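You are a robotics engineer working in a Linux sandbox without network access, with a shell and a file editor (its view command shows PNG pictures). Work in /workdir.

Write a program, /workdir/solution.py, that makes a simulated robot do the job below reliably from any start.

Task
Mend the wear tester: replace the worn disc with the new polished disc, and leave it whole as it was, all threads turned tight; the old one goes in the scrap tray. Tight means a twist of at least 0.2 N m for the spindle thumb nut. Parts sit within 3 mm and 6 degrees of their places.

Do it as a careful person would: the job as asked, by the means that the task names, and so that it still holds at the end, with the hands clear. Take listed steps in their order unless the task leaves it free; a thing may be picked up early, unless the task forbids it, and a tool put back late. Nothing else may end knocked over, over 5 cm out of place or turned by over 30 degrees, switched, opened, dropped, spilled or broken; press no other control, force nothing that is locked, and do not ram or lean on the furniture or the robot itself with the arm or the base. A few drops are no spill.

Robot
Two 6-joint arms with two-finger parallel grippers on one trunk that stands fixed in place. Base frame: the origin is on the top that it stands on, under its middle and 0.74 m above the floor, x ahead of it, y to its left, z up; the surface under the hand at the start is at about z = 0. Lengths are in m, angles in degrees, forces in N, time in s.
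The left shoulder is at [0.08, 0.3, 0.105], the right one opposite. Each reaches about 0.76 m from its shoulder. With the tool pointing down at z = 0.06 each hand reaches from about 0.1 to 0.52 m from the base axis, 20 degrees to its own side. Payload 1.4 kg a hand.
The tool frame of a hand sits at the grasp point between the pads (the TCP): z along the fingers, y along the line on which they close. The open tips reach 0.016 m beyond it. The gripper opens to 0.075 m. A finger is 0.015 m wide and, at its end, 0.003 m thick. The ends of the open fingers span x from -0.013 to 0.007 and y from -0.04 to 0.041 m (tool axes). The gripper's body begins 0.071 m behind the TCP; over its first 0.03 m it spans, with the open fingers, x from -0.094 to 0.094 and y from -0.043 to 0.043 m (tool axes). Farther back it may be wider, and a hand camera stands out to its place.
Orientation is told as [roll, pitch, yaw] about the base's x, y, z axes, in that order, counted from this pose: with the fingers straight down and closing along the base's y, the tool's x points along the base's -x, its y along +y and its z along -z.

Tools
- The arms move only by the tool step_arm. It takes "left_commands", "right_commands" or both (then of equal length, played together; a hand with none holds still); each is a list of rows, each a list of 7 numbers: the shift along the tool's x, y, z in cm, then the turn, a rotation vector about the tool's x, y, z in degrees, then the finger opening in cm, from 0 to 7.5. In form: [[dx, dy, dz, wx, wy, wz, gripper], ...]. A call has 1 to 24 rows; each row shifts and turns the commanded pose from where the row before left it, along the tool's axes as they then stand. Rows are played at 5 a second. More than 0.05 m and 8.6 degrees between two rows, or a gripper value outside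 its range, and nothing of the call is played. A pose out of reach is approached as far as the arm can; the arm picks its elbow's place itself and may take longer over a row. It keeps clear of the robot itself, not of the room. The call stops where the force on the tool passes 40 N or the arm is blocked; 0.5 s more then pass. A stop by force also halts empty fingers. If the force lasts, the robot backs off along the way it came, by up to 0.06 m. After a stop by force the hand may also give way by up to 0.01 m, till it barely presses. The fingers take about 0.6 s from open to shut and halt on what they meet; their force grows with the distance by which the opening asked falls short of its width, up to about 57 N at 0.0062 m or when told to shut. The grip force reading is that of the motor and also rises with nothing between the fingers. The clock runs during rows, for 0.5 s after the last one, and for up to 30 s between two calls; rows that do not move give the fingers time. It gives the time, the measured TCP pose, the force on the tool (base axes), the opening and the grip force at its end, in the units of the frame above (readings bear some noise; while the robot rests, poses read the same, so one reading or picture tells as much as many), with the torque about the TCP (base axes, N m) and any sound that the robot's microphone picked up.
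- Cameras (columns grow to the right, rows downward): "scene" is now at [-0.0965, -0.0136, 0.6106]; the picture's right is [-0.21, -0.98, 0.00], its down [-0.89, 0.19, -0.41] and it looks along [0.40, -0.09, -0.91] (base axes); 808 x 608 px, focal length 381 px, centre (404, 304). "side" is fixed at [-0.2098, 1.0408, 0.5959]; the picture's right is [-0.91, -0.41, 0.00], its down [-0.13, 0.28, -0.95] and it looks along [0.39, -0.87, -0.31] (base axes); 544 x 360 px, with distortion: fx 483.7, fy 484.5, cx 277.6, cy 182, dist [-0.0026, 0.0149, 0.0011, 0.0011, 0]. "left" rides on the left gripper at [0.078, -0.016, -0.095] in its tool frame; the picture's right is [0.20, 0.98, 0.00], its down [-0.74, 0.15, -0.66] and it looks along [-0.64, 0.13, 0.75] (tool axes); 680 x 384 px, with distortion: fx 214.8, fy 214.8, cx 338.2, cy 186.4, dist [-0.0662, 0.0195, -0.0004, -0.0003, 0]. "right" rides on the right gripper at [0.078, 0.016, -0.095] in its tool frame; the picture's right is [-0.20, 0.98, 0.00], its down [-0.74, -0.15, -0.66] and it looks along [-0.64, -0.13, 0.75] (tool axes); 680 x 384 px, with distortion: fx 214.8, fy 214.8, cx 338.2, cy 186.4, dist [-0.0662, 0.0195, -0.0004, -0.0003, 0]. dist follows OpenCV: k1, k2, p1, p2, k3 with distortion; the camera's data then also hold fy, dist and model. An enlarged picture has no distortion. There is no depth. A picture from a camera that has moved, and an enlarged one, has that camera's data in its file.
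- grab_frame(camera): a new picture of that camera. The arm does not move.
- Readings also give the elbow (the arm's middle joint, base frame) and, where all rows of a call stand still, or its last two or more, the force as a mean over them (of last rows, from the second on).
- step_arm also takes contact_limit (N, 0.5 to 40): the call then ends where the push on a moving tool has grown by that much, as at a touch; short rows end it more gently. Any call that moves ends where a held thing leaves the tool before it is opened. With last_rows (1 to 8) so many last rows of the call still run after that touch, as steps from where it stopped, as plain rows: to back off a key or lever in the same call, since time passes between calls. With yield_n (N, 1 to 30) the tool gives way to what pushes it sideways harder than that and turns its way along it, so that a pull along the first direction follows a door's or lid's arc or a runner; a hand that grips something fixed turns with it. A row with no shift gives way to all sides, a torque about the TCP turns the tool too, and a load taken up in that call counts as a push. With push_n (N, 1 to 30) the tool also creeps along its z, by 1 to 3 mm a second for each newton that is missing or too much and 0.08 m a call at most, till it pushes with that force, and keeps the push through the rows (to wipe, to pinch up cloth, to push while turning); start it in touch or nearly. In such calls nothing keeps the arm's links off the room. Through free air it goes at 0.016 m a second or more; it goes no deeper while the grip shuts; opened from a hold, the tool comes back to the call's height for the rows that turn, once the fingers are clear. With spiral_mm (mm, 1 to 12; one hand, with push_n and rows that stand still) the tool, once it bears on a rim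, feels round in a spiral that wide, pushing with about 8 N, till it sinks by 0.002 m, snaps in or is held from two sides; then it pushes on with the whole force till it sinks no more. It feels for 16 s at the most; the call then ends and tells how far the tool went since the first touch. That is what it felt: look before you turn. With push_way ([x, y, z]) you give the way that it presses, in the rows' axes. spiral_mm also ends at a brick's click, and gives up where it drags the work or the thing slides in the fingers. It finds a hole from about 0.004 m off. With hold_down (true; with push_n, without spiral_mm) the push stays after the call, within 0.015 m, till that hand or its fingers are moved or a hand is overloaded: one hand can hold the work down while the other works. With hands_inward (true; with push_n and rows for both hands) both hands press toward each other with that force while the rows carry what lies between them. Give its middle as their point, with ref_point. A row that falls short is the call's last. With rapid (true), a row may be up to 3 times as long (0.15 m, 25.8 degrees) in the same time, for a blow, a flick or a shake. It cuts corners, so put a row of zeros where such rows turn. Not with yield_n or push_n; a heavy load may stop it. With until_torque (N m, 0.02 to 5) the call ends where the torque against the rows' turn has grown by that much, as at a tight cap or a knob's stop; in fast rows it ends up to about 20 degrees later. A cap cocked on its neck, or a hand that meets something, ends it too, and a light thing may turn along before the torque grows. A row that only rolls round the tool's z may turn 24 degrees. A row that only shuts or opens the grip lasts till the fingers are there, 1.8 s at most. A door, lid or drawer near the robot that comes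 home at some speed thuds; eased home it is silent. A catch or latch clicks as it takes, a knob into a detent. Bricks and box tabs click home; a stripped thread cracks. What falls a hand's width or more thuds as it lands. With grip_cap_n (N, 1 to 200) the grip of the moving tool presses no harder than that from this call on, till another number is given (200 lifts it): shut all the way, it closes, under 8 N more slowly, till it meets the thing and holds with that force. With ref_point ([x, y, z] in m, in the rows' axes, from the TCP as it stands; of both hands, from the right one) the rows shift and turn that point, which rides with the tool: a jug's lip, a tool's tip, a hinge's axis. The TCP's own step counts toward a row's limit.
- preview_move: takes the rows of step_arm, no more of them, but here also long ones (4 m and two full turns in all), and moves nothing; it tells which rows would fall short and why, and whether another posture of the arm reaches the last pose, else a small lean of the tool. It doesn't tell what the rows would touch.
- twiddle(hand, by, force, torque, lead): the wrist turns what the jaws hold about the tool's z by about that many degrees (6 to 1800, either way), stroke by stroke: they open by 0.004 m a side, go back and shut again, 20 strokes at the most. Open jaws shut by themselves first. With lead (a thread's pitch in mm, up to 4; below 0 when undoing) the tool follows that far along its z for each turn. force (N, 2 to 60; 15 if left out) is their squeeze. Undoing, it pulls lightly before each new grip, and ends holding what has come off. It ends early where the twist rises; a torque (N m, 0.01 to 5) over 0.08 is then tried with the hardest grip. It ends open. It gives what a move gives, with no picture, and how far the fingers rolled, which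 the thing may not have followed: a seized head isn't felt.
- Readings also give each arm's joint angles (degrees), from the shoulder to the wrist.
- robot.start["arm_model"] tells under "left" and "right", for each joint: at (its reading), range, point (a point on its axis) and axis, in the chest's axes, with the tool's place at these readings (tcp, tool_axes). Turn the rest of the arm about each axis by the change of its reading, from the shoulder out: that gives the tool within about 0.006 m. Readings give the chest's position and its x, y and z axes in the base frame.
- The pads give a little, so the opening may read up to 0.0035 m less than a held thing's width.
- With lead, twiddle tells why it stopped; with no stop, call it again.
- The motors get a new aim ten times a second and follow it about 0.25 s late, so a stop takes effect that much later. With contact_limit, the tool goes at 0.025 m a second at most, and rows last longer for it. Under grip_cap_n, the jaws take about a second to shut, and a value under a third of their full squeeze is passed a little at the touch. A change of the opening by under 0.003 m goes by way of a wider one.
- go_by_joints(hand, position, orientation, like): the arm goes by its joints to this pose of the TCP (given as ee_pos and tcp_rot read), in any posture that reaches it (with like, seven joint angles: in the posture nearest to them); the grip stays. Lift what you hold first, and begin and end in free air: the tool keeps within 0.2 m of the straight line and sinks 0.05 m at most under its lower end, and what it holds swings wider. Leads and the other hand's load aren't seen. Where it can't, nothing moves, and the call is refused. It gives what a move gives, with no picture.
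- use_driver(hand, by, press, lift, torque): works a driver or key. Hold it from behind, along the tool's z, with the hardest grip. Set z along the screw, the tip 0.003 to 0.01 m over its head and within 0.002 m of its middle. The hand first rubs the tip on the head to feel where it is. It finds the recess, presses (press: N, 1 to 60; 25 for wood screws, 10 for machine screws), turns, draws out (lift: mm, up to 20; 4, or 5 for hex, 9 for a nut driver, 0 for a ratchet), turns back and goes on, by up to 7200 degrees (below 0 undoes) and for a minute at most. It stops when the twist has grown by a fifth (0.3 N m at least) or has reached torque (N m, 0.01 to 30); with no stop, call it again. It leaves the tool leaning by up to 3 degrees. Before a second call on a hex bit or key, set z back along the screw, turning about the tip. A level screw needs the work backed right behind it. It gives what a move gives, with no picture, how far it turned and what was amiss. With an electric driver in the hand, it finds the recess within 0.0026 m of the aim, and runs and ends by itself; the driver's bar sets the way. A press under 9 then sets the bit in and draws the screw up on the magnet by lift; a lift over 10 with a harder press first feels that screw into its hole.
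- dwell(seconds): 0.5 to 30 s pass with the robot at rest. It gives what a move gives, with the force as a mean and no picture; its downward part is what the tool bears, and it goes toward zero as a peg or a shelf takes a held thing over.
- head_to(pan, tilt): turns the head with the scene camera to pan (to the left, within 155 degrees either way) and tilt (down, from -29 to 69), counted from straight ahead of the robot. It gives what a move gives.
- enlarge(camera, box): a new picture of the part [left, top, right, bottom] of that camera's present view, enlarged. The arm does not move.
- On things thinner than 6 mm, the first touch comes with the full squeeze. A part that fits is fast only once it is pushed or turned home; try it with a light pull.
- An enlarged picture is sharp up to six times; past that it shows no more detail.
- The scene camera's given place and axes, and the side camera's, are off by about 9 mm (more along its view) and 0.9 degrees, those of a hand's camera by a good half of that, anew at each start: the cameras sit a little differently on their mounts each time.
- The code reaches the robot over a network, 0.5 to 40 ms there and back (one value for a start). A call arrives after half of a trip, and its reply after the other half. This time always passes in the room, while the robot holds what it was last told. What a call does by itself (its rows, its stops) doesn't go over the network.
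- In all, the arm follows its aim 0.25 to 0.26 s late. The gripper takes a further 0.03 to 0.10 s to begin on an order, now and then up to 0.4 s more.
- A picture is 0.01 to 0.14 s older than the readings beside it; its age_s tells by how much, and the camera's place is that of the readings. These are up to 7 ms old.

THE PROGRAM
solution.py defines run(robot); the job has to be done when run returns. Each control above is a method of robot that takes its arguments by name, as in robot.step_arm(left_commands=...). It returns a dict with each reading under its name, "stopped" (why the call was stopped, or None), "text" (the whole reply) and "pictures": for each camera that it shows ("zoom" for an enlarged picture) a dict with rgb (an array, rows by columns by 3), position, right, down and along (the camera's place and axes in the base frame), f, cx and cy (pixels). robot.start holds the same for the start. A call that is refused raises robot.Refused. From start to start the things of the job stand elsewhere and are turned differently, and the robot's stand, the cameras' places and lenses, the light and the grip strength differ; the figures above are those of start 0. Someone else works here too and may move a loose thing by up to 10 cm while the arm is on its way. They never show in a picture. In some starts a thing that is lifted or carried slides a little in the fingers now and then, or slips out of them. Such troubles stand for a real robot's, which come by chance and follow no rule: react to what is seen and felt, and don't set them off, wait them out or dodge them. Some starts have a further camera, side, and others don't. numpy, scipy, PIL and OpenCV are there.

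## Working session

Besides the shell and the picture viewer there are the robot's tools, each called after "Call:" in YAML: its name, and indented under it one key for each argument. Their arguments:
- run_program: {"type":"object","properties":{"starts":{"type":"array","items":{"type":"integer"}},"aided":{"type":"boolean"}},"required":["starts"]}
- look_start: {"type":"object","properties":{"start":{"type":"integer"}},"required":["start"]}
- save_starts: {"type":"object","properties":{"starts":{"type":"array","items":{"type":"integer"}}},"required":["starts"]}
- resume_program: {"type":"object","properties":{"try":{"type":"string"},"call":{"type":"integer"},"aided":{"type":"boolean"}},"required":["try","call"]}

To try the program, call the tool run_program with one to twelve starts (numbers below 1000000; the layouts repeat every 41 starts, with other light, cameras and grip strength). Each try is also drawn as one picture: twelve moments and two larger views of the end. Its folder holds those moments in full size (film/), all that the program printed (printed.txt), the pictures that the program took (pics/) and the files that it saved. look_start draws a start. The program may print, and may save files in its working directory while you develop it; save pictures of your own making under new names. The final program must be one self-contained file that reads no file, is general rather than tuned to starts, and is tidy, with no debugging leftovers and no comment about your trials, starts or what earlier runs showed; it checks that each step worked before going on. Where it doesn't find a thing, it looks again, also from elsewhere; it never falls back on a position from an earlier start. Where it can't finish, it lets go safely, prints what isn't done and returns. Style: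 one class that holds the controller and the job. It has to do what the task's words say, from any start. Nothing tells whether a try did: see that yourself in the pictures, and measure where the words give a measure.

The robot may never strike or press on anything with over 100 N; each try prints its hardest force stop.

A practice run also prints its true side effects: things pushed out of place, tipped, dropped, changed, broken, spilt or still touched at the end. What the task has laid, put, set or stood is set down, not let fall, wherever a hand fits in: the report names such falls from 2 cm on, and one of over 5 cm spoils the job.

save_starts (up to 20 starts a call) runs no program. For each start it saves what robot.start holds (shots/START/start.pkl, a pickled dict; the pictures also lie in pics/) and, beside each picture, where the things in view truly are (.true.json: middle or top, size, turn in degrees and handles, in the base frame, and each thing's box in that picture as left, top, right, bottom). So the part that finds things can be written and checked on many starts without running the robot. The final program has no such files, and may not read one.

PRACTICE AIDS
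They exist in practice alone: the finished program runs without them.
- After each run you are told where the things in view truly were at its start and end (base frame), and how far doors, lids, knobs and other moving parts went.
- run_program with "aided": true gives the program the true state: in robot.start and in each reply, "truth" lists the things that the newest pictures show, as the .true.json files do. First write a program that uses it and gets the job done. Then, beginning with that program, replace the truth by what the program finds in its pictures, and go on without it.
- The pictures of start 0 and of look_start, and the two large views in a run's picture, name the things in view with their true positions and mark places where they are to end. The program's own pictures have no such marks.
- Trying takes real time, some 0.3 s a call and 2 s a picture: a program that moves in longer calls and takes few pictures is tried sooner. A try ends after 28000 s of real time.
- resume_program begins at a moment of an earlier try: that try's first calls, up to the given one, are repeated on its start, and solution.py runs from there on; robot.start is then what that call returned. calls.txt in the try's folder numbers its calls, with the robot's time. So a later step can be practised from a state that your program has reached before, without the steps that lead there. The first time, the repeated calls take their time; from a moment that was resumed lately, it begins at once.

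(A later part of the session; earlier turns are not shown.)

```bash
cd /workdir/dev; sed -n 680,1089p p7_job.py
```

```text
            tried = [(merit + self.best_stance(hand, name, raised(place, 5 * MM), grip, [0], 0.03)[0], place)
                     for merit, place in sorted(spots, key=lambda spot: -spot[0])[:40]]
            if tried:
                merit, place = max(tried, key=lambda stance: stance[0])
                if down.rest or part is BRIDGE or hand is not taker:
                    with self.supposing(name, 'table', place @ lying):
                        merit += 2 * max(self.plan(name, AS_LEFT[name]).merit, -15)
                stances.append((merit, place @ grip))
        if not stances:
            raise RuntimeError(f'there is no free place for the {name}')
        return max(stances, key=lambda stance: stance[0])[1]

    def travel(self, hand, goal):
        """Goes to a pose in free air by the lowest and shortest way that is clear and within reach. Only near
        its ends may the way be as tight as they are."""
        cloud, bodies, ends = self.cloud(hand), self.obstacles(hand), [self.pose(hand), goal]

        def margins(poses):
            return np.array([(*self.clearance(hand, T, cloud, bodies), self.room(hand, T)) for T in poses])

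        tight, (start, end) = margins(ends), [polar(hand.arm, T) for T in ends]
        (_, far, top), best = np.maximum(start, end)[:3], (-np.inf, None)
        for inward, lift in product(np.arange(0, max(far - 0.13, 0.01), 0.05), LIFTS):
            cost = (abs(lift) + inward) / 0.1
            if -cost < best[0]:
                continue
            corners = np.array([start] * 3 + [end] * 3)
            corners[1:5, 2] = min(top + lift, max(top, 0.25))
            corners[2:4, 1] = np.minimum(corners[2:4, 1], max(far - inward, 0.18))
            path = [self.reachable(hand, from_polar(hand.arm, q)) for a, b in zip(corners, corners[1:])
                    for q in np.linspace(a, b, int(np.ceil(np.linalg.norm((b - a) / WAYPOINT))) + 1)[1:]] or [goal]
            away = np.array([[np.linalg.norm((T - E)[:2, 3]) for E in ends] for T in path])
            wanted = np.minimum((tight + away[..., None] * (0.4, 0.2, 0, 0)).min(1), (0.03, 0.015, 0, 3))
            gaps = margins(path)
            cost += np.sum(np.maximum(wanted - gaps, 0).max(0) / (2 * MM, 8 * MM, 1, 0.5))
            cost += np.sum(np.maximum((0.02, 0) - gaps[:, :2], 0) / (0.015, 0.05))
            best = max(best, (-cost, path), key=lambda way: way[0])
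        hand.trim = np.zeros(6)
        self.move(hand, best[1], 0.03)

    # ------------------------------------------------------------ handling parts

    def hover(self, hand, goal):
        self.expect_error(hand, goal)
        self.travel(hand, self.reachable(hand, goal))

    def hover_over(self, hand, name, goal):
        """Brings the tool to a pose over a thing and makes sure that the thing is there."""
        self.hover(hand, goal)
        if not self.look_at(hand, name, WIDE):
            self.lose(self.root(name))

    def approach(self, name, plan):
        """Brings the open fingers to just short of a part."""
        hand = plan.hand

        def goal(back):
            return shift(*plan.way * back) @ self.where(name) @ plan.grasp

        tips = carry(goal(0), FINGERTIP)
        above = ((corners_of([(THINGS[name].solids, self.where(name))]) - tips) @ plan.way).max()
        top = above + self.extent(name)[1] - THINGS[name].height
        threaded = (name, self.places[name][0]) == ('nut', 'tester')
        hand.opening = NUT_OPENING if threaded else min(plan.width + 2 * FINGER_ROOM, WIDE_OPEN)
        self.hover_over(hand, name, goal(top + 0.025))
        self.descend(hand, self.reachable(hand, goal(min(above + 0.006, 0.022))), tries=1)

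    def pick(self, name, plan):
        hand, support = plan.hand, self.places[name][0]
        threaded = (name, support) == ('nut', 'tester')
        self.approach(name, plan)
        free = not threaded or self.nut_rise >= THREAD
        if free:
            self.look_at(hand, name)
            self.descend(hand, self.where(name) @ plan.grasp, 1.2 * MM)
            self.grip(hand, name, plan.width)
            held = centred(THINGS[name], inv(self.pose(hand)) @ self.where(name), inv(plan.grasp))
        if threaded and not (free and self.comes_up(hand, self.nut_level())):
            self.unscrew(hand, self.where(name) @ plan.grasp)
            held = inv(plan.grasp)
        rise = 0.03 if self.astray(name) else engagement(name, support) + 0.008
        if name == 'bridge' == self.places['pin'][0] and tilt_of(self.where(name)) > 45:
            self.forget('pin')  # head down, it slides out
            rise = 0.07
        self.assign(name, hand.name, held)
        hand.holds = name
        if support == 'bridge':
            self.forget('bridge')
            self.move(hand, [plan.swing @ self.pose(hand)], 3 * MM)
        clear = shift(*plan.out * rise) @ self.pose(hand)
        away = self.reachable(hand, shift(*plan.out * (0.018 + self.extent(name)[0])) @ clear)
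        self.move(hand, [clear, away], 6 * MM)
        self.look_at_load(hand)

    def touch_down(self, hand, goal):
        """Lowers the load toward the goal until it no longer follows, then eases off; gives its height over the goal."""
        high = self.pose(hand)[2, 3] - goal[2, 3]
        for _ in range(8):
            before, aim = high, max(high - PRESS, min(high, 0) - PRESS / 2)
            self.move(hand, [raised(goal, aim)], 4 * MM)
            high = self.pose(hand)[2, 3] - goal[2, 3]
            if before - high < 2 * MM or (high < 2.5 * MM and high - aim > 5 * MM):
                break
        self.move(hand, [raised(goal, high - 2 * MM)], rest=0)
        return high

    def release(self, hand, name, support, local):
        """Opens the fingers and takes them up past the part; a tool that leans far first draws back."""
        hand.holds = None
        self.assign(name, support, local)
        self.set_fingers(hand, hand.width + 2 * FINGER_ROOM)
        T = self.pose(hand) @ shift(z=-0.025 * (tilt_of(self.pose(hand)) < 144))
        top = corners_of([(THINGS[name].solids, self.where(name))])[:, 2].max()
        rise = max(top + self.extent(name)[1] - THINGS[name].height + 0.02 - carry(T, FINGERTIP)[2], 0)
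        self.move(hand, [self.reachable(hand, raised(T, share * rise)) for share in np.linspace(0, 1, 4)], 0.012)

    def set_down(self, hand):
        name, part = hand.holds, THINGS[hand.holds]
        self.survey()
        down = resting_grip(part, self.places[name][1])
        if down is None:
            self.let_go(hand)
            self.lose(name, 'sat too badly in the fingers')
        self.misses = 0
        goal = self.parking(hand, name, down)
        margin = self.extent(name)[0] + (0.04 if down.tilt else 0.012)
        self.hover(hand, raised(goal, margin + 0.028))
        self.descend(hand, self.reachable(hand, raised(goal, margin)), tries=1)
        high = self.touch_down(hand, raised(goal, max(-lowest(finger_solids(hand.gap), goal), 0)))
        if high < 0.02:
            self.learn_pose(hand, raised(self.pose(hand), -high))
        T = tipped(part, self.where(name), down.rest)
        self.release(hand, name, 'table', settled(part, raised(T, -lowest(part.solids, T)), [TABLE]))
        if down.tilt or high > 0.02 or not self.look_at(hand, name, 0.012):
            T = self.examine(name)
            if T is None:
                self.lose(name)
            self.enter(name, T)

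    def let_go(self, hand):
        """Lowers the load onto whatever is under it, and leaves it there."""
        name = hand.holds
        self.touch_down(hand, raised(self.pose(hand), -lowest(THINGS[name].solids, self.where(name))))
        self.release(hand, name, 'table', self.where(name))

    def put_on(self, hand, target):
        name = hand.holds
        depth = engagement(name, target)
        T = self.stance_on(hand, name, target, inv(self.places[name][1]))[1]
        local = inv(self.where(target)) @ T @ self.places[name][1]
        play = 9 * MM * (self.misses > 0) if target == 'tray' else 1.2 * MM * (self.misses > 1)
        aside = turn(z=137 * self.misses)[:3, 0] * play

        def goal(height=0.0):
            return self.where(target) @ shift(*aside + height * UP) @ local @ inv(self.places[name][1])

        hover = depth + 0.028 + self.extent(name)[0] / 2
        if target == 'pin' and not self.pin_known:
            self.hover_over(hand, target, goal(hover) @ shift(-0.025))
            self.check_seat(hand, 'pin')
        self.hover_over(hand, target, goal(hover))
        self.look_at_load(hand)
        self.descend(hand, self.reachable(hand, goal(depth + 0.012)), tries=1)
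        self.misses += 1
        if name == 'nut':
            self.screw(hand, goal(THREAD))
        else:
            self.look_at(hand, target)
            self.descend(hand, goal(depth + 0.003), height_counts=False)
            self.pin_known = False
            if self.touch_down(hand, goal()) > (10 if target == 'tray' else 3) * MM:
                raise RuntimeError(f'the {name} did not go home')
        self.misses = 0
        self.release(hand, name, target, local)
        if name != 'nut':
            self.look_at(hand, target)
            self.check_seat(hand, name)

    # ------------------------------------------------------------ the thumb nut

    def rehearse(self, hand, T, way):
        """Rolls the tool from the pose T about the spindle, from end to end of the wrist's range, in the way
        that loosens (1) or tightens (-1). Gives this stroke with the aims that keep the tool on its course."""
        def rolled(spin):
            axis = self.where('tester')
            return self.reachable(hand, axis @ turn(z=spin - polar(hand.arm, T)[5]) @ inv(axis) @ T, 5.5, 6.5)

        free = [spin for spin in range(-120, 121, 5) if self.room(hand, rolled(spin)) > 5.5]
        if len(free) < 10:
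            raise RuntimeError('the nut is out of reach')
        spins = np.linspace(min(free), max(free), 5)[::way]
        midway, stances, aims = rolled(spins[2]), [rolled(spin) for spin in spins], []
        for stance in stances:
            hand.trim = difference(hand.aim, hand.read)
            self.move(hand, [midway] * (not aims) + [stance], 0.06, rapid=True)
            self.look_at(hand, 'tester')
            aims.append(nudged(hand.aim, difference(stance, self.pose(hand))))
        return NS(first=stances[0], angle=spins[-1] - spins[0], aims=aims)

    def roll(self, hand, aims):
        if not self.follow(hand, aims, 0.06, rapid=True):
            raise RuntimeError(f'the {hand.name} wrist was stopped')

    def roll_back(self, hand, stroke, height):
        """Returns to the stroke's beginning and brings the whole stroke over the spindle at this height."""
        self.roll(hand, stroke.aims[-2::-1])
        if not self.look_at(hand, 'tester'):
            self.lose('tester')
        miss = difference(at(stroke.first, (*stroke.first[:2, 3], height)), self.pose(hand))
        stroke.aims = [nudged(aim, miss) for aim in stroke.aims]
        self.follow(hand, stroke.aims[:1], rest=0)

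    def nut_level(self):
        """The tool's height when it grips the nut."""
        return self.where('nut')[2, 3] + THINGS['nut'].tips + FINGERTIP[2]

    def nut_turned(self, angle):
        self.nut_rise = np.clip(self.nut_rise + PITCH * angle / 360, 0, THREAD)
        self.places['nut'] = ('tester', raised(seat('nut', 'tester'), self.nut_rise))
        self.tight = False

    def take_nut(self, hand, stroke):
        self.set_fingers(hand, NUT_OPENING)
        self.roll_back(hand, stroke, self.nut_level())
        self.grip(hand, 'nut', THINGS['nut'].width)

    def comes_up(self, hand, level):
        """Tries the nut with a light pull; if it comes up from this level, it stays up."""
        aim, before = hand.aim, hand.read[2, 3]
        self.follow(hand, [raised(aim, 13 * MM)], 5 * MM)
        if hand.read[2, 3] - before > 3 * MM:
            self.look_at(hand, 'tester')
            if self.pose(hand)[2, 3] - level > 3 * MM:
                return True
        self.follow(hand, [aim], rest=0)
        return False

    def unscrew(self, hand, T):
        """Turns the nut off, stroke by stroke, and ends holding it."""
        self.set_fingers(hand, NUT_OPENING)
        stroke = self.rehearse(hand, T, 1)
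        for _ in range(int(1.7 * THREAD / PITCH * 360 / stroke.angle)):
            self.take_nut(hand, stroke)
            self.roll(hand, stroke.aims[1:])
            self.nut_turned(stroke.angle)
            if self.nut_rise > THREAD - 2 * PITCH and self.comes_up(hand, self.nut_level()):
                self.nut_rise = THREAD
                return
        raise RuntimeError('the nut does not come off')

    def screw(self, hand, T):
        """Starts the held nut on the thread, which it meets with the tool at T, runs it down and tightens it."""
        stroke = self.rehearse(hand, raised(T, 9 * MM), -1)
        self.roll_back(hand, stroke, stroke.first[2, 3])
        self.descend(hand, raised(stroke.first, -6 * MM))
        self.move(hand, [raised(stroke.first, -18 * MM)], 3 * MM)
        self.follow(hand, [raised(aim, -16 * MM) for aim in stroke.aims[1:]], 0.03)
        stroke.aims = [raised(aim, -10 * MM) for aim in stroke.aims]
        self.follow(hand, stroke.aims[-1:], rest=0)
        if self.comes_up(hand, T[2, 3]):
            raise RuntimeError('the nut did not catch the thread')
        hand.holds = None
        self.nut_turned(stroke.angle)
        self.tighten(hand, stroke)

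    def tighten(self, hand, stroke):
        """Runs the nut down; near its seat in short steps, until the twist is great enough."""
        for _ in range(int(1.7 * THREAD / PITCH * 360 / -stroke.angle)):
            self.take_nut(hand, stroke)
            self.nut_turned(stroke.angle)
            if self.nut_rise > PITCH / 3:
                self.roll(hand, stroke.aims[1:])
                continue
            for A, B in zip(stroke.aims, stroke.aims[1:]):
                for share in (0.25, 0.5, 0.75, 1.0):
                    self.roll(hand, [blend(A, B, share)])
                    if hand.twist > TIGHT:
                        self.nut_rise, self.tight = 0.0, True
                        return
        raise RuntimeError('the nut does not get tight')

    def retighten(self, plan):
        self.approach('nut', plan)
        self.tighten(plan.hand, self.rehearse(plan.hand, self.where('nut') @ plan.grasp, -1))
        self.release(plan.hand, 'nut', 'tester', seat('nut', 'tester'))

    # ------------------------------------------------------------ the whole job

    def is_at(self, name, target):
        support, local = self.places[name]
        if support != target or target == 'table':
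            return support == target and (name == 'pin' or not self.astray(name))
        return self.tight if name == 'nut' else (local - seat(name, target))[2, 3] < 3 * MM

    def transfer(self, name, target):
        """Brings a part from wherever it is now to the target; one that lies awkwardly is first stood on the table."""
        for turns in range(8):
            self.find_lost()
            if self.is_at(name, target):
                return
            if target == 'pin':
                self.transfer('pin', 'bridge')
            if name == 'bridge' == self.places['pin'][0] and 45 < tilt_of(self.where(name)) < 105:
                if self.plan_rescue('pin').merit > -10 * (1 + turns):
                    self.transfer('pin', 'table')
                    continue
            self.free_hands(name)
            hand = next((hand for hand in self.hands if hand.holds == name), None)
            if hand is None:
                plan = self.plan(name, target)
                if plan.merit < -35:
                    raise RuntimeError(f'the {name} is out of reach')
                hand = plan.hand
                self.make_way(hand)
                if name == 'nut' and self.places[name][0] == target and self.nut_rise < THREAD:
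                    self.retighten(plan)
                    continue
                self.pick(name, plan)
            self.make_way(hand)
            if target != 'table' and self.can_fit(hand, target):
                self.put_on(hand, target)
            else:
                self.set_down(hand)
        raise RuntimeError(f'the {name} cannot be taken in the right way')

    def free_hands(self, but=None):
        for hand in self.hands:
            if hand.holds not in (None, but):
                self.set_down(hand)

    def can_fit(self, hand, target):
        """Whether the held part sits in the fingers so that it can go on the target."""
        name, held = hand.holds, self.places[hand.holds][1]
        if 180 - tilt_of(held) > {'nut': 6, 'pin': MOST_LEAN + 5}.get(name, TABLE_LEAN):
            return False
        if hand is self.left and target != 'tray':
            return False
        return self.misses % 5 < 4 and self.stance_on(hand, name, target, inv(held))[0] > -5

    def stand_aside(self, hand):
        if polar(hand.arm, hand.read)[0] * hand.side < 30:
            self.look_out(hand, 50 * hand.side)

    def make_way(self, hand):
        """Takes the other arm out of this one's way, and makes this one ready."""
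        self.stand_aside(self.other(hand))
        self.introduce(hand)

    def back_off(self):
        """After a setback: lifts the hand from among the things or, where that can't be, swings it to its own side."""
        hand = self.active
        if not hand.holds:
            self.set_fingers(hand, max(hand.gap + 2 * FINGER_ROOM, NUT_OPENING))
        lifted = [raised(self.pose(hand), rise) for rise in (0.015, 0.03, 0.045)]
        if not self.drive(hand, [self.reachable(hand, T) for T in lifted if T[2, 3] < 0.22]):
            q = polar(hand.arm, self.pose(hand))
            aside = from_polar(hand.arm, q + (6 * hand.side, np.clip(0.27 - q[1], -0.03, 0.03), 0, 0, 0, 0))
            if self.clearance(hand, aside, self.cloud(hand), self.obstacles(hand))[0] > 0:
                self.drive(hand, [self.reachable(hand, aside)])

    def find_lost(self):
        for name in THINGS:
            if self.places[name][0] == 'lost':
                self.find(name)

    def persist(self, action, *arguments):
        for attempt in range(8):
            try:
                if attempt:
                    self.back_off()
                return action(*arguments)
            except (RuntimeError, self.robot.Refused) as setback:
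                print('Setback:', setback)
        raise RuntimeError('too many setbacks')

    def prepare(self):
        self.first_pictures = [self.survey()]
        self.find_lost()
        self.make_way(self.right)
        self.first_pictures.append(self.survey())

    def withdraw(self):
        """Sets down whatever is held and takes the hands clear."""
        for hand in (hand for hand in self.hands if hand.holds):
            try:
                self.set_down(hand)
            except RuntimeError:
                if hand.holds:
                    self.let_go(hand)
        for hand in self.active, self.other(self.active):
            self.look_out(hand, 50 * hand.side)

    def run(self, steps=STEPS):
        remaining = list(steps)
        try:
            if not self.first_pictures:
                self.persist(self.prepare)
            while remaining:
                self.persist(self.transfer, *remaining[0])
                remaining.pop(0)
        except (RuntimeError, LookupError) as reason:
            print(f'Not done ({reason}):', '; '.join(f'{name} to {target}' for name, target in remaining))
        try:
            self.persist(self.withdraw)
        except RuntimeError:
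            print('The hands could not be taken clear.')


def run(robot):
    WearTesterRepair(robot).run()
```

```bash
cd /workdir/dev; cat hook.py; cat ev.sh lg.sh; ls ../runs | tail -15
```

```text
# ================================================================ DEV HOOK (not in the final program)
import pickle as _pk, time as _tm, traceback as _tb, sys as _sys


class _Spy:
    def __init__(s, r): s._r = r; s.n = 0; s.start = r.start; s.Refused = r.Refused; s.truth = {t['name']: t for t in r.start.get('truth', [])}; s.last = r.start; s.t = 0
    def __getattr__(s, k):
        f = getattr(s._r, k)
        def g(**kw):
            rep = f(**kw); s.n += 1
            for t in rep.get('truth', []): s.truth[t['name']] = t
            if 'time_s' in rep: s.t = rep['time_s']
            if 'right_ee_pos' in rep: s.last = rep
            ex = {a: b for a, b in rep.items() if not a.startswith(('left_', 'right_', 'chest', 'head', 'time', 'text', 'truth', 'pictures', 'stopped', 'right joints', 'left joints'))}
            if k in ('step_arm', 'twiddle', 'dwell') and (rep.get('stopped') or ex or k != 'step_arm'):
                h = kw.get('hand') or ('left' if 'left_commands' in kw else 'right')
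                _log(f"  #{s.n} {k} {({a: b for a, b in kw.items() if 'commands' not in a})} STOP {rep.get('stopped')} {ex} F{rep[h + '_force']} M{rep[h + '_ft_torque']} gap {rep[h + '_finger_gap']}")
            return rep
        return g


_lines = []
_TN = {'tester': 'wear tester base', 'worn disc': 'worn disc', 'new disc': 'polished disc', 'washer': 'clamp washer', 'nut': 'spindle thumb nut', 'bridge': 'pin bridge', 'pin': 'wear pin', 'weight': 'pin weight', 'tray': 'scrap tray', 'stand': 'disc stand'}
def _log(t): _lines.append(t)
def _pv(h, T): return np.round(polar(h.arm, T) * (1, 1e3, 1e3, 1, 1, 1)).astype(int)
def _v(d): return '[%s|%s]' % (' '.join('%.1f' % x for x in np.asarray(d[:3]) * 1e3), ' '.join('%.1f' % x for x in np.asarray(d[3:]) / DEG))


class Dev(WearTesterRepair):
    fits = []; target = None
    def names(s, bodies):
        out = []
        for solids, T in bodies:
            n = [k for k, t in THINGS.items() if t.solids is solids]
            out.append((n[0] if n else 'TABLE' if solids is TABLE[0] else [h.gap for h in s.hands if solids[0] is finger_solids(h.gap)[0]][0], T))
        return out
    def picture(s, camera, box=None):
        p = super().picture(camera, box); s.picno = (s.robot.n, camera if box is None else 'zoom', camera); return p
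    def fit(s, view, bodies, others, pivot, sigma, search, spacing, restarts=0):
        f = super().fit(view, bodies, others, pivot, sigma, search, spacing, restarts); who = _sys._getframe(1).f_code.co_name.replace('within', 'look_at')
        b = s.names(bodies)
        s.fits.append(dict(pic=s.picno, who=who, pose=view.pose, bodies=b, others=s.names(others), pivot=pivot, sigma=sigma, search=search, spacing=spacing, motion=f.motion, share=f.share, count=f.count, reads={h.name: h.read for h in s.hands}, truth=dict(s.robot.truth)))
        _log(f'  #{s.picno[0]} fit{len(s.fits) - 1} {who} {[n for n, _ in b if isinstance(n, str)][-2:]} d{_v(f.d)} share {f.share:.2f} n {f.count} merit {f.merit:.2f} ev {f.evidence:.0f}')
        return f
    def descend(s, hand, goal, *a, **k):
        n = s.robot.n; m = super().descend(hand, goal, *a, **k)
        _log(f"  #{s.robot.n} descend z {goal[2, 3] * 1e3:.1f} calls {s.robot.n - n} miss{_v(m)} trim{_v(hand.trim)} F{s.robot.last[hand.name + '_force']}"); return m
    def touch_down(s, hand, goal, *a):
        h = super().touch_down(hand, goal, *a); _log(f'  #{s.robot.n} touch high {h * 1e3:.1f} off{_v(difference(s.pose(hand), goal))}'); return h
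    def set_fingers(s, hand, o):
        super().set_fingers(hand, o); _log(f"  #{s.robot.n} fingers {o * 1e3:.0f} gap {hand.gap * 1e3:.1f} force {s.robot.last[hand.name + '_grasp_force']} F{s.robot.last[hand.name + '_force']}")
    def travel(s, hand, goal):
        t = _tm.process_time(); super().travel(hand, goal); _log(f'  #{s.robot.n} travel {hand.name} {np.round(polar(hand.arm, goal) * (1, 1e3, 1e3, 1, 1, 1)).astype(int)} cpu {_tm.process_time() - t:.1f} {s.gapnote}')
    def move(s, hand, goals, pace=8 * MM, **o):
        if pace == 0.03:
            c, b = s.cloud(hand), s.obstacles(hand); g = np.array([s.clearance(hand, T, c, b)[:2] for T in goals]) * 1e3
            s.gapnote = f'gaps {g.min(0).round()} from {np.round(np.array(s.clearance(hand, s.pose(hand), c, b)[:2]) * 1e3)} to {g[-1].round()} n {len(goals)}'
            _log('  way ' + s.gapnote) if g[:, 0].min() < 15 else 0
        return super().move(hand, goals, pace, **o)
    def look_at(s, hand, name, search=0.006, cover=()):
        r = super().look_at(hand, name, search, cover); tr = s.robot.truth
        if hand.holds and search < 0.01 and s.root(name) == 'tester' and _TN[hand.holds] in tr:
            B = s.where('tester'); b = tr[_TN['tester']]; TB = shift(*b['centre']) @ turn(z=b['yaw']) @ shift(-.010, .00515, -.0545)
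            t = carry(inv(TB), tr[_TN[hand.holds]]['centre']); m = carry(inv(B) @ s.where(hand.holds), [0, 0, THINGS[hand.holds].height / 2])
            _log(f"    load est-true {np.round((m - t) * 1e3, 1)} tilt {tilt_of(s.where(hand.holds)):.1f}/{tr[_TN[hand.holds]]['tilt']}".replace('    ', '  ~'))
        return r
    def plan_rescue(s, name):
        return super().plan_rescue(name)
    def plan(s, name, target):
        t = _tm.process_time(); p = super().plan(name, target)
        if _sys._getframe(1).f_code.co_name == 'transfer':
            if p.merit < -1e3: _log('  plan none'); return p
            d = resting_grip(THINGS[name], inv(p.grasp))
            _log(f'  plan merit {p.merit:.1f} {p.hand.name} {_pv(p.hand, s.where(name) @ p.grasp)} w {p.width * 1e3:.0f} down {d.tilt}->{d.rest} cpu {_tm.process_time() - t:.1f}')
        return p
    def parking(s, hand, name, down):
        t = _tm.process_time(); g = super().parking(hand, name, down); _log(f'  parking {_pv(hand, g)} {down.tilt}->{down.rest} cpu {_tm.process_time() - t:.1f}'); return g
    def cmp(s, name):
        t = s.robot.truth.get(_TN[name], {}); T = s.where(name)
        return f"{name} {s.places[name][0]} mid {np.round(middle(THINGS[name], T), 3)} tilt {tilt_of(T):.0f} yaw {yaw_of(T):.0f} | truth {t.get('centre')} tilt {t.get('tilt')} yaw {t.get('yaw')}"
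    def examine(s, name):
        _log(f'  #{s.robot.n} examine {s.cmp(name)}'); r = super().examine(name); _log(f'  #{s.robot.n} examined ' + ('None' if r is None else f'mid {np.round(middle(THINGS[name], r), 3)} tilt {tilt_of(r):.0f} yaw {yaw_of(r):.0f} | ' + s.cmp(name).split('|')[1])); return r
    def identify(s, name, view, guesses, *a, **kw):
        n = len(_lines); k = len(s.fits); t = _tm.process_time(); r = super().identify(name, view, guesses, *a, **kw)
        L = sorted(zip(_lines[n:], s.fits[k:]), key=lambda l: -float(l[0].split()[-1])); del _lines[n:]
        for l, f in L[:3]: _log(l + ' tilt %.0f z %.0f' % (tilt_of(f['motion'] @ f['bodies'][0][1]), 1e3 * lowest(THINGS[name].solids, f['motion'] @ f['bodies'][0][1])))
        if len(guesses) > 1: _log(f'  identify {len(guesses)} guesses cpu {_tm.process_time() - t:.1f}')
        return r
    def follow(s, hand, aims, pace=8 * MM, rest=1, **o):
        key = hand.holds, s.target
        if hand.holds and aims and DROPS.get(key) is not None and _sys._getframe(4).f_code.co_name in ('pick', 'travel'):
            DROPS[key] -= np.sum(np.linalg.norm(np.diff([hand.aim[:3, 3]] + [a[:3, 3] for a in aims], axis=0), axis=1))
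            if DROPS[key] < 0:
                left = DROPS.pop(key); pts = [hand.aim] + list(aims); k = len(pts) - 1
                while True:
                    d = np.linalg.norm(pts[k][:3, 3] - pts[k - 1][:3, 3])
                    if d + left >= 0: break
                    left += d; k -= 1
                super().follow(hand, pts[1:k] + [blend(pts[k - 1], pts[k], (d + left) / d)], pace, 0)
                _log(f'!! TEST DROP {key} #{s.robot.n}'); s.play(hand, [[0.] * 6 + [min(hand.gap * 100 + 1.2, 7.5)]] * 4 + [[0.] * 7] * 4); s.check_hold(hand)
        return super().follow(hand, aims, pace, rest, **o)
    def back_off(s):
        _log(f'!! back off #{s.robot.n}')
        try: super().back_off()
        except RuntimeError as e: _log(f'!! #{s.robot.n} {e}'); raise
    def find(s, name):
        try: super().find(name)
        finally:
            _log(f"  #{s.robot.n} found {s.cmp(name)}")
    def roll(s, hand, aims):
        super().roll(hand, aims)
        if len(aims) == 1: _log(f'  #{s.robot.n} twist {hand.twist}')
    def roll_back(s, hand, stroke, height):
        a = stroke.aims[0]; super().roll_back(hand, stroke, height); _log(f'  #{s.robot.n} back miss{_v(difference(stroke.aims[0], a))}')
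    def comes_up(s, hand, level):
        z = hand.read[2, 3]; r = super().comes_up(hand, level); _log(f'  #{s.robot.n} pull {r} {(hand.read[2, 3] - z) * 1e3:.1f}'); return r
    def transfer(s, name, target):
        if name == 'pin' and s.is_at(name, target): return
        if name != 'pin': s.stepno = STEPS.index((name, target))
        _log(f'== {name} -> {target} #{s.robot.n} t={s.robot.t}')
        _pk.dump(({k: v for k, v in vars(s).items() if k != 'robot'}, STEPS.index((name, target)) if name != 'pin' else s.stepno), open(f'state_{s.robot.n}.pkl', 'wb'))
        if (name, target) == STOP_AT: raise SystemExit
        s.target = target if name != 'pin' else s.target
        try: return super().transfer(name, target)
        except RuntimeError as e: _log(f'!! #{s.robot.n} {e}'); raise


RESUME, STOP_AT, DROPS, PLAN = None, None, {}, {}
def _layout(robot):
    import json
    c = [t['centre'] for t in robot.start.get('truth', []) if t['name'] == 'wear tester base']
    L = json.load(open('/workdir/dev/layouts.json'))
    return int(min(L, key=lambda k: np.linalg.norm(np.subtract(L[k], c[0])))) if c else None


def run(robot):
    spy = _Spy(robot); k = 0
    global STOP_AT
    if PLAN:
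        p = dict(PLAN.get(_layout(robot), {})); last = p.pop('stop', None); DROPS.clear(); DROPS.update({STEPS[k]: v * MM for k, v in p.items()})
        STOP_AT = STEPS[last] if last else None
    if RESUME:
        job = Dev.__new__(Dev); st, k = _pk.load(open(RESUME, 'rb')); vars(job).update(st); job.robot = spy; job.note(robot.start); spy.n = int(RESUME.split('_')[-1][:-4])
    else: job = Dev(spy)
    Dev.fits = []; del _lines[:]
    try: job.run(STEPS[k:])
    except SystemExit: pass
    except Exception: _log(_tb.format_exc()[-900:]); print(_tb.format_exc().splitlines()[-1])
    open('log.txt', 'w').write('\n'.join(_lines) + '\n'); _pk.dump(job.fits, open('fits.pkl', 'wb'))
    print('calls', spy.n, 't', spy.t, 'cpu %.0f' % _tm.process_time())
#!/bin/bash
# ev.sh run fromregex [n] : main events
grep -A9000 -E "$2" ../runs/$1/log.txt | grep -v "STOP None" | grep -E '^== pin|!! #|found|examined|plan|STOP|fingers 0|parking|touch|Error' | uniq -f2 | sed -E 's/ cpu [0-9.]+//; s/ +/ /g; s/\(right hand\).*limit//' | cut -c1-${W:-140} | head -${3:-30}
#!/bin/bash
# lg.sh run [from-regex]
d=/workdir/runs/$1
sed -E "s/STOP stopped in row ([0-9]+) \((right|left) hand\): the force on the tool changed by as much as was asked; the commanded pose now lies on the row's line, as far along as the tool got \{\}/TOUCH row \1/; s/, 'TABLE'//; s/ merit 0\.[0-9]+//; s/step_arm \{'contact_limit'/{lim/" $d/log.txt | awk -v p="${2:-.}" '$0~p{f=1} f' | grep -v '^    \|^  File' | cut -c1-${W:-420}
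031_start18
031_start19
031_start25
031_start3
031_start33
031_start8
032_start10
032_start11
032_start19
032_start21
032_start25
032_start33
032_start5
032_start7
032_start8
```

```bash
cd /workdir/dev; W=170 ./lg.sh ../runs/032_start10 | grep -n "" | awk -F: '$1>0' | grep -i -n "plan\|setback\|pin" | tail -50 | cut -c1-190
```

```text
916:916:  #522 fit1684 identify ['pin'] d[-12.1 12.0 -1.4|0.2 -1.9 2.5] share 0.31 n 63 ev -8 tilt 82 z -0
917:917:  #522 fit1693 identify ['pin'] d[-7.4 13.9 -1.3|-8.5 6.6 -10.1] share 0.33 n 72 ev -9 tilt 70 z -12
919:919:  #523 fit1724 identify ['pin'] d[17.2 2.0 0.7|4.4 -1.1 5.8] share 0.40 n 87 ev 6 tilt 86 z 2
920:920:  #523 fit1725 identify ['pin'] d[17.2 2.0 0.7|4.4 -1.1 -6.2] share 0.40 n 86 ev 6 tilt 86 z 2
921:921:  #523 fit1717 identify ['pin'] d[9.6 -7.1 0.0|0.2 0.4 -1.3] share 0.48 n 113 ev 5 tilt 81 z -0
923:923:  #524 fit1734 identify ['pin'] d[1.7 -18.1 1.1|-0.0 -2.7 -14.4] share 0.14 n 33 ev -25 tilt 78 z -2
924:924:  #524 fit1757 identify ['pin'] d[-1.3 20.9 -0.8|-1.4 -0.8 15.7] share 0.10 n 22 ev -28 tilt 79 z -2
925:925:  #524 fit1733 identify ['pin'] d[6.6 -16.1 1.7|0.2 -5.1 2.1] share 0.13 n 28 ev -30 tilt 76 z -3
929:929:  #527 fit1775 identify ['pin'] d[-2.7 2.1 -0.9|-2.8 4.4 -0.8] share 0.71 n 158 ev 34 tilt 79 z -3
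930:930:  #527 fit1776 identify ['pin'] d[-2.4 1.7 -2.2|-14.5 4.7 1.3] share 0.39 n 92 ev 1 tilt 83 z -0
931:931:  #527 fit1791 identify ['pin'] d[-3.6 3.1 -0.5|-8.7 12.1 -4.7] share 0.34 n 82 ev -6 tilt 88 z 2
933:933:  #527 examine pin table mid [ 0.297 -0.502  0.014] tilt 81 yaw 171 | truth [0.301, -0.512, 0.01] tilt 84 yaw 44.0
936:936:  #529 fit1793 identify ['pin'] d[-3.7 -4.1 1.6|-2.2 0.5 -0.4] share 0.48 n 120 ev 11 tilt 82 z 3
937:937:  #529 fit1821 identify ['pin'] d[-2.8 -4.5 2.6|-3.4 4.8 -0.8] share 0.43 n 105 ev 7 tilt 83 z 4
938:938:  #529 fit1806 identify ['pin'] d[-5.8 -3.1 2.8|0.8 1.1 -2.4] share 0.46 n 109 ev 5 tilt 80 z 1
941:941:  #529 found pin table mid [ 0.293 -0.507  0.014] tilt 81 yaw -180 | truth [0.301, -0.512, 0.01] tilt 84 yaw 44.0
942:942:== pin -> bridge #529 t=1207.6
943:943:  plan merit 1.8 right [-42 307  20 -38   8  -3] w 22 down 81->81 cpu 0.1
946:946:  #531 fit1824 look_at ['pin'] d[-9.1 4.9 3.5|3.5 -0.7 1.6] share 0.52 n 80 ev 9
947:947:!! #531 the pin is not where it was
948:948:!! #531 the pin is not where it was
953:953:== weight -> pin #533 t=1222.8
958:958:  #537 fit1830 identify ['pin'] d[0.1 0.0 0.0|-0.3 0.8 19.0] share 0.12 n 19 ev -22 tilt 1 z 66
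959:959:  #537 fit1831 identify ['pin'] d[-0.1 -0.1 -0.0|1.3 -0.9 -18.4] share 0.09 n 14 ev -24 tilt 2 z 68
960:960:  #537 fit1833 identify ['pin'] d[0.0 0.0 0.0|-0.5 0.2 0.5] share 0.08 n 12 ev -24 tilt 1 z 72
962:962:  #539 fit1867 identify ['pin'] d[8.6 -10.8 0.6|0.8 0.9 -3.2] share 0.45 n 82 ev -3 tilt 80 z 3
963:963:  #539 fit1874 identify ['pin'] d[1.4 12.8 -0.3|0.4 -1.5 -4.5] share 0.29 n 60 ev -9 tilt 83 z 5
964:964:  #539 fit1873 identify ['pin'] d[-1.2 10.8 -0.4|0.2 -0.5 6.5] share 0.29 n 59 ev -10 tilt 81 z 4
966:966:  #540 fit1897 identify ['pin'] d[-13.2 -2.1 -0.6|-1.4 0.9 3.1] share 0.35 n 71 ev -3 tilt 81 z -0
967:967:  #540 fit1913 identify ['pin'] d[-1.2 -0.1 0.0|1.3 -0.6 -2.4] share 0.33 n 77 ev -8 tilt 81 z 0
968:968:  #540 fit1900 identify ['pin'] d[-12.9 -4.2 -0.5|3.2 3.3 -2.5] share 0.31 n 69 ev -17 tilt 77 z -4
970:970:  #541 fit1924 identify ['pin'] d[6.4 -15.9 0.5|1.7 2.9 1.4] share 0.38 n 92 ev 6 tilt 79 z -2
971:971:  #541 fit1930 identify ['pin'] d[9.9 -6.4 0.4|2.0 -0.1 -1.1] share 0.48 n 108 ev 6 tilt 81 z 0
972:972:  #541 fit1937 identify ['pin'] d[17.3 1.9 0.7|4.6 -0.9 5.7] share 0.40 n 87 ev 6 tilt 86 z 2
974:974:  #542 fit1954 identify ['pin'] d[-11.0 0.9 -1.4|-0.7 1.3 -1.0] share 0.53 n 128 ev 22 tilt 82 z -1
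975:975:  #542 fit1967 identify ['pin'] d[-13.1 -1.7 -1.2|-0.4 0.2 6.0] share 0.58 n 140 ev 19 tilt 81 z -2
976:976:  #542 fit1953 identify ['pin'] d[5.9 -2.6 0.5|1.8 4.0 2.1] share 0.45 n 109 ev 17 tilt 80 z -1
980:980:  #545 fit1988 identify ['pin'] d[-2.7 2.0 -0.9|-2.2 4.0 -0.9] share 0.72 n 162 ev 35 tilt 79 z -3
981:981:  #545 fit1989 identify ['pin'] d[-2.4 1.7 -2.2|-14.7 5.2 0.8] share 0.39 n 93 ev 2 tilt 82 z -1
982:982:  #545 fit2004 identify ['pin'] d[-3.6 3.0 -0.6|-9.1 12.4 -4.5] share 0.38 n 91 ev -4 tilt 88 z 2
984:984:  #545 examine pin table mid [ 0.297 -0.503  0.014] tilt 81 yaw 168 | truth [0.301, -0.512, 0.01] tilt 84 yaw 44.0
987:987:  #547 fit2006 identify ['pin'] d[-4.1 -4.0 0.3|-1.2 2.6 -0.9] share 0.46 n 113 ev 12 tilt 80 z -1
988:988:  #547 fit2034 identify ['pin'] d[-2.9 -4.3 2.4|-5.4 2.1 -0.3] share 0.44 n 108 ev 9 tilt 80 z 1
989:989:  #547 fit2019 identify ['pin'] d[-6.0 -2.7 3.1|1.0 0.7 -2.5] share 0.48 n 115 ev 7 tilt 80 z 2
992:992:  #547 found pin table mid [ 0.293 -0.506  0.014] tilt 81 yaw 178 | truth [0.301, -0.512, 0.01] tilt 84 yaw 44.0
993:993:== pin -> bridge #547 t=1281.3
994:994:  plan merit 1.8 right [-42 307  20 -38   7  -4] w 22 down 81->81 cpu 0.1
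997:997:  #549 fit2037 look_at ['pin'] d[-6.4 0.0 5.9|2.5 -4.4 3.3] share 0.46 n 69 ev 4
998:998:!! #549 the pin is not where it was
999:999:!! #549 the pin is not where it was
```

```bash
cd /workdir/dev; rm -f m.png; cat sf.py | head -30; python3 sf.py ../runs/032_start10 1775 1793 1824 2037; ls -la m.png
```

```text
# show fits: sf.py run fitno... [-c cols] [-s scale]
import os,sys,pickle,json,glob
sys.path.insert(0,'/workdir/dev')
from prog import *
from PIL import Image
def loadpic(f):
    d=json.load(open(f[:-4]+'.json')); d['rgb']=np.array(Image.open(f).convert('RGB')); return d
def rundir(r): return f'/workdir/runs/{r}'
def fits(r): return pickle.load(open(rundir(r)+'/fits.pkl','rb'))
def bod(L,who=''): return [((TABLE[0] if n=='TABLE' else THINGS[n].solids) if isinstance(n,str) else finger_solids(n)+GRIPPER_BODY+(BACKDROP if who=='calibrate' else []),T) for n,T in L]
def picfile(r,call):
    calls=[int(l.split()[0]) for l in open(rundir(r)+'/calls.txt') if 'grab_frame' in l or 'enlarge' in l]
    files=sorted((f for f in glob.glob(rundir(r)+'/pics/*.png') if int(os.path.basename(f).split('_')[0])>0),key=lambda f:int(os.path.basename(f).split('_')[0]))
    return files[calls[len(calls)-len(files):].index(call)]
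def viewof(r,f): return make_view(loadpic(picfile(r,f['pic'][0])),f['pose'])
def overlay(view,bodies,others=[],k=1,spacing=1.5*MM):
    im=cv2.resize(view.rgb.astype('uint8'),None,fx=k,fy=k,interpolation=cv2.INTER_CUBIC)
    e=visible_edges(view,bodies,others,spacing)
    if len(e.pixels):
      o,s=match_edges(view,e,4)
      for p,oo,ss in zip(e.pixels,o,s):
        u=((p+.5)*k-.5).round().astype(int)
        cv2.circle(im,tuple(map(int,u)),1,(0,255,0) if ss>0 and abs(oo)<1.5 else (255,0,255),-1)
    return im
def save(ims,cols=2,f='/workdir/dev/m.png',scale=1):
    ims=[cv2.resize(i,None,fx=384/608,fy=384/608,interpolation=cv2.INTER_AREA) if i.shape[0]==608 else i for i in ims]
    h=max(i.shape[0] for i in ims);w=max(i.shape[1] for i in ims)
    W=np.zeros((h*((len(ims)+cols-1)//cols),w*cols,3),'uint8')
    for k,i in enumerate(ims): W[k//cols*h:k//cols*h+i.shape[0],k%cols*w:k%cols*w+i.shape[1]]=i
    if scale!=1: W=cv2.resize(W,None,fx=scale,fy=scale,interpolation=cv2.INTER_AREA)
-rw-r--r-- 1 agent agent 481702 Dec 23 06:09 m.png
```

View /workdir/dev/m.png

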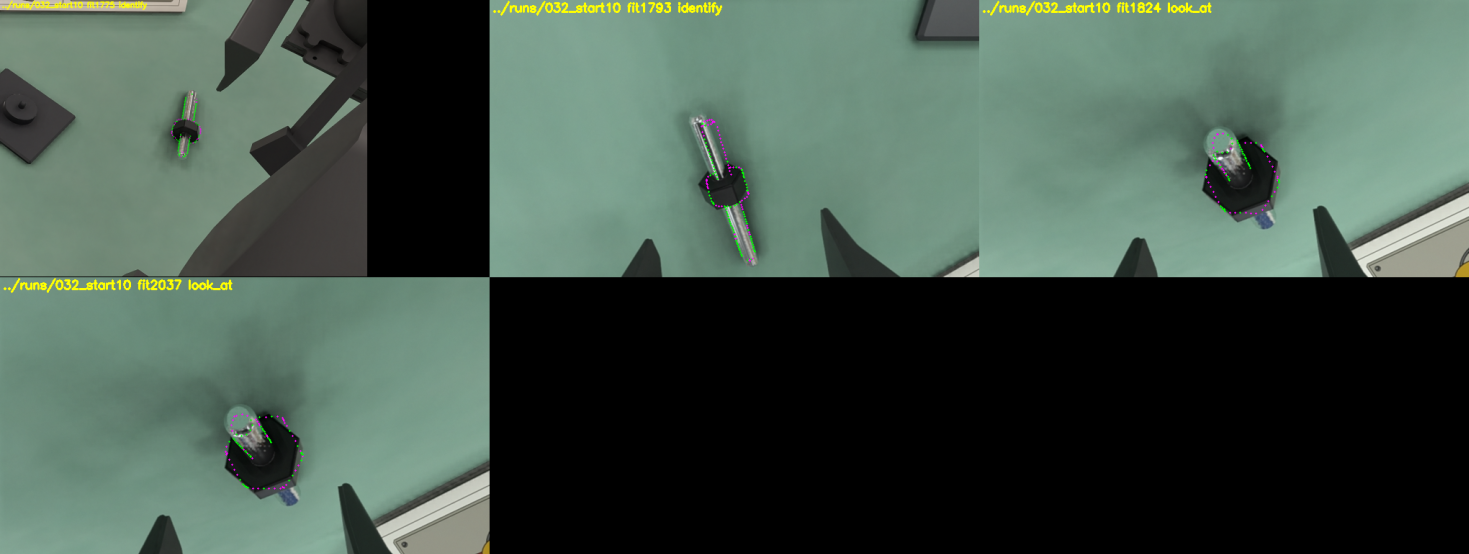

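```bash
cd /workdir/dev; grep -n -B7 "examined" ../runs/032_start33/log.txt | grep -A60 -m1 "bridge" | sed -E 's/ +/ /g; s/ merit 0\.[0-9]+//' | cut -c1-170 | head -60
```

```text
65- #52 examine bridge table mid [ 0.216 -0.169 0.065] tilt 139 yaw -80 | truth [0.221, -0.168, 0.053] tilt 139 yaw -79.0
66- #53 travel right [ 40 204 185 -9 0 0] cpu 0.5 gaps [43. 20.] from [102. 95.] to [59. 20.] n 22
67- #54 fit92 look_at ['worn disc', 'TABLE'] d[1.3 1.1 3.7|0.3 -0.2 0.0] share 0.88 n 663 ev 270
68- #55 fit93 identify ['bridge'] d[-0.2 0.3 -8.2|0.7 0.8 0.4] share 0.81 n 158 ev 67 tilt 138 z 36
69- #55 fit94 identify ['bridge'] d[-0.2 0.3 -8.2|0.7 0.8 0.4] share 0.81 n 158 ev 67 tilt 138 z 36
70- #55 fit101 identify ['bridge'] d[-6.9 -4.2 7.0|-0.2 2.8 0.2] share 0.67 n 175 ev 56 tilt 91 z 57
71- identify 49 guesses cpu 11.2
72: #55 examined mid [ 0.209 -0.173 0.072] tilt 90 yaw -79 | truth [0.221, -0.168, 0.053] tilt 139 yaw -79.0
--
84- identify 30 guesses cpu 6.3
85- #61 examine pin table mid [ 0.199 -0.193 0.014] tilt 81 yaw -137 | truth [0.21, -0.185, 0.038] tilt 136 yaw -65.0
86- #62 travel right [ 38 175 154 -3 0 0] cpu 0.2 gaps [32. 12.] from [29. 46.] to [42. 12.] n 10
87- #63 fit220 identify ['pin'] d[-9.4 13.7 0.8|3.3 2.6 10.3] share 0.42 n 73 ev 1 tilt 79 z -2
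88- #63 fit214 identify ['pin'] d[15.6 12.9 2.0|-1.8 -0.4 -4.0] share 0.33 n 52 ev -2 tilt 83 z 3
89- #63 fit227 identify ['pin'] d[20.9 -8.3 1.9|0.0 0.1 12.4] share 0.25 n 32 ev -9 tilt 81 z 2
90- identify 31 guesses cpu 5.9
91: #63 examined None
--
108- identify 30 guesses cpu 6.6
109- #69 examine pin table mid [ 0.197 -0.192 0.014] tilt 81 yaw 179 | truth [0.21, -0.185, 0.038] tilt 136 yaw -65.0
110- #70 travel right [ 38 175 154 -3 0 -50] cpu 1.1 gaps [39. -8.] from [128. 20.] to [39. 8.] n 20
111- #71 fit431 identify ['pin'] d[-11.9 12.5 8.3|-3.9 3.9 3.3] share 0.55 n 108 ev 19 tilt 77 z 4
112- #71 fit415 identify ['pin'] d[-11.4 12.4 1.7|-0.3 -3.0 5.5] share 0.40 n 78 ev -2 tilt 84 z 3
113- #71 fit424 identify ['pin'] d[24.6 9.2 1.4|-0.5 0.0 7.9] share 0.36 n 24 ev -3 tilt 81 z 2
114- identify 31 guesses cpu 6.6
115: #71 examined mid [ 0.185 -0.179 0.014] tilt 81 yaw -154 | truth [0.21, -0.185, 0.038] tilt 136 yaw -65.0
--
140- #87 examine bridge table mid [ 0.216 -0.169 0.065] tilt 139 yaw -80 | truth [0.221, -0.168, 0.053] tilt 139 yaw -79.0
141- #88 travel right [ 40 204 185 -10 0 0] cpu 0.5 gaps [33. 20.] from [92. 93.] to [60. 20.] n 22
142- #89 fit518 look_at ['worn disc', 'TABLE'] d[-1.4 3.0 0.4|0.3 0.4 -0.3] share 0.88 n 665 ev 266
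143- #90 fit519 identify ['bridge'] d[-0.1 0.3 -8.2|0.8 0.8 0.3] share 0.80 n 155 ev 66 tilt 138 z 36
144- #90 fit520 identify ['bridge'] d[-0.1 0.3 -8.2|0.8 0.8 0.3] share 0.80 n 155 ev 66 tilt 138 z 36
145- #90 fit527 identify ['bridge'] d[-5.8 -4.8 4.5|-0.3 2.5 0.1] share 0.68 n 179 ev 59 tilt 92 z 55
146- identify 49 guesses cpu 11.1
147: #90 examined mid [ 0.21 -0.173 0.069] tilt 90 yaw -80 | truth [0.221, -0.168, 0.053] tilt 139 yaw -79.0
--
163- identify 30 guesses cpu 7.0
164- #97 examine pin table mid [ 0.199 -0.193 0.014] tilt 81 yaw -137 | truth [0.21, -0.185, 0.038] tilt 136 yaw -65.0
165- #98 travel right [ 38 175 154 -3 0 0] cpu 0.3 gaps [31. 12.] from [26. 38.] to [44. 12.] n 10
166- #99 fit670 identify ['pin'] d[16.4 11.8 4.0|-1.2 -0.1 -3.7] share 0.37 n 55 ev 3 tilt 82 z 5
167- #99 fit676 identify ['pin'] d[-8.0 12.9 0.9|2.8 1.2 7.6] share 0.45 n 76 ev 2 tilt 80 z -0
168- #99 fit677 identify ['pin'] d[-6.6 12.1 -1.9|-2.5 2.9 4.2] share 0.54 n 91 ev 2 tilt 78 z -5
169- identify 31 guesses cpu 6.8
170: #99 examined mid [ 0.192 -0.181 0.014] tilt 81 yaw -153 | truth [0.21, -0.185, 0.038] tilt 136 yaw -65.0
--
195- #114 examine bridge table mid [ 0.216 -0.169 0.065] tilt 139 yaw -80 | truth [0.221, -0.168, 0.053] tilt 139 yaw -79.0
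196- #115 travel right [ 40 204 185 -10 0 0] cpu 0.4 gaps [34. 20.] from [94. 91.] to [59. 20.] n 22
197- #116 fit763 look_at ['worn disc', 'TABLE'] d[-0.5 4.3 1.9|0.4 0.3 -0.1] share 0.87 n 660 ev 273
198- #117 fit764 identify ['bridge'] d[-0.2 0.4 -8.4|0.8 0.8 0.4] share 0.80 n 155 ev 66 tilt 138 z 35
199- #117 fit765 identify ['bridge'] d[-0.2 0.4 -8.4|0.8 0.8 0.4] share 0.80 n 155 ev 66 tilt 138 z 35
200- #117 fit772 identify ['bridge'] d[-5.3 -5.0 2.8|-0.1 2.5 0.2] share 0.65 n 170 ev 57 tilt 92 z 53
201- identify 49 guesses cpu 11.2
202: #117 examined mid [ 0.21 -0.169 0.058] tilt 90 yaw -80 | truth [0.221, -0.168, 0.053] tilt 139 yaw -79.0
--
214- identify 30 guesses cpu 7.0
215- #123 examine pin table mid [ 0.198 -0.193 0.014] tilt 81 yaw -140 | truth [0.21, -0.185, 0.038] tilt 136 yaw -65.0
216- #124 travel right [ 38 175 154 -3 0 0] cpu 0.3 gaps [33. 12.] from [28. 42.] to [44. 12.] n 10
217- #125 fit885 identify ['pin'] d[16.6 11.9 4.4|-1.0 -0.1 -3.9] share 0.42 n 70 ev 7 tilt 82 z 5
218- #125 fit892 identify ['pin'] d[-7.3 13.0 0.0|-4.1 2.3 7.6] share 0.49 n 82 ev -1 tilt 78 z -3
219- #125 fit891 identify ['pin'] d[-8.2 11.3 6.5|0.6 2.9 1.3] share 0.37 n 66 ev -8 tilt 78 z 4
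```

```bash
cd /workdir/dev; cat ed.py; cat t43.py; mkdir -p bak32; cp p[1-7]_*.py hook.py bak32/; awk 'length>120{print FILENAME": "FNR": "length}' p[1-7]_*.py
```

```text
import re
class Ed:
    def __init__(s,f): s.f='/workdir/dev/'+f; s.s=open(s.f).read()
    def swap(s,name,new):
        a=s.s.index('    def '+name+'('); m=re.search(r'\n    (def |# ----)|\n\ndef ',s.s[a+5:]); b=a+5+m.start()+1
        s.s=s.s[:a]+(new.strip('\n')+'\n\n' if new else '')+s.s[b:]; return s.w()
    def fn(s,name,new):
        a=s.s.index('\ndef '+name+'(')+1; m=re.search(r'\n\n\n',s.s[a:]); b=a+m.start()+3 if m else len(s.s)
        s.s=s.s[:a]+(new.strip('\n')+('\n\n\n' if m else '\n') if new else '')+s.s[b:]; return s.w()
    def rep(s,a,b):
        assert s.s.count(a)==1,(s.s.count(a),a); s.s=s.s.replace(a,b); return s.w()
    def w(s): open(s.f,'w').write(s.s); return s
from off import *
import re,time
from multiprocessing import Pool
def cases():
  for d in sorted(glob.glob('/workdir/runs/02[4-9]_*')+glob.glob('/workdir/runs/03*')):
    r=os.path.basename(d)
    try: L=open(d+'/log.txt').read().split('\n')
    except Exception: continue
    k=0
    for i,l in enumerate(L):
        m=re.match(r'  #(\d+) examined mid \[(.*?)\] tilt (\d+).*truth (\[.*?\]) tilt (\d+) yaw (\S+)',l)
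        if not m: continue
        ks=[int(x) for ll in L[i-5:i] for x in re.findall(r"#%s fit(\d+) identify \['bridge"%m[1],ll)]
        if ks and k<2: k+=1; yield r,int(m[1]),m[2],int(m[3]),eval(m[4]),int(m[5]),float(m[6])
def one(c):
    r,call,mid,tilt,tc,tt,ty=c
    F=[f for f in fits(r) if f['pic'][0]==call and f['who']=='identify']; f=F[0]; v=viewof(r,f)
    T=f['bodies'][0][1]; others=bod(f['others']); frame=at(T,middle(BRIDGE,T)); res=[]; t0=time.time()
    for slide in (0,-0.03,0.03):
      for way in lies(BRIDGE):
        G=frame@shift(slide)@way
        fd=fit_shapes(v,[(BRIDGE.solids,G)],others,shift(*middle(BRIDGE,G)),np.array([.01,.01,.015,.15,.15,.25]),.022,BRIDGE.spacing)
        G=fd.motion@G
        if fd.share>.45 and fd.count>20:
            m=colour_match(v,(BRIDGE.solids,G),others); res.append((fd.evidence*(.05+min(m,.3))*(.8 if nearest_rest(BRIDGE,G) is None else 1),slide,G,fd.share,m))
    if not res: return f'{r} {call} none'
    s,slide,G,sh,m=max(res,key=lambda x:x[0])
    return f'{r} {call} old err {np.linalg.norm(np.array(mid.split(),float)-tc)*1e3:.0f} tilt {tilt} | new err {np.linalg.norm(middle(BRIDGE,G)-tc)*1e3:.0f} tilt {tilt_of(G):.0f} dyaw {wrap(yaw_of(G)-ty):.0f} slide {slide} sh {sh:.2f} m {m:.2f} | true tilt {tt} {time.time()-t0:.0f}s'
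if __name__=='__main__':
  for l in Pool(2).imap(one,list(cases())): print(l,flush=True)
p4_things.py: 87: 127
p6_table.py: 32: 121
p7_job.py: 31: 144
p7_job.py: 354: 127
p7_job.py: 775: 121
```

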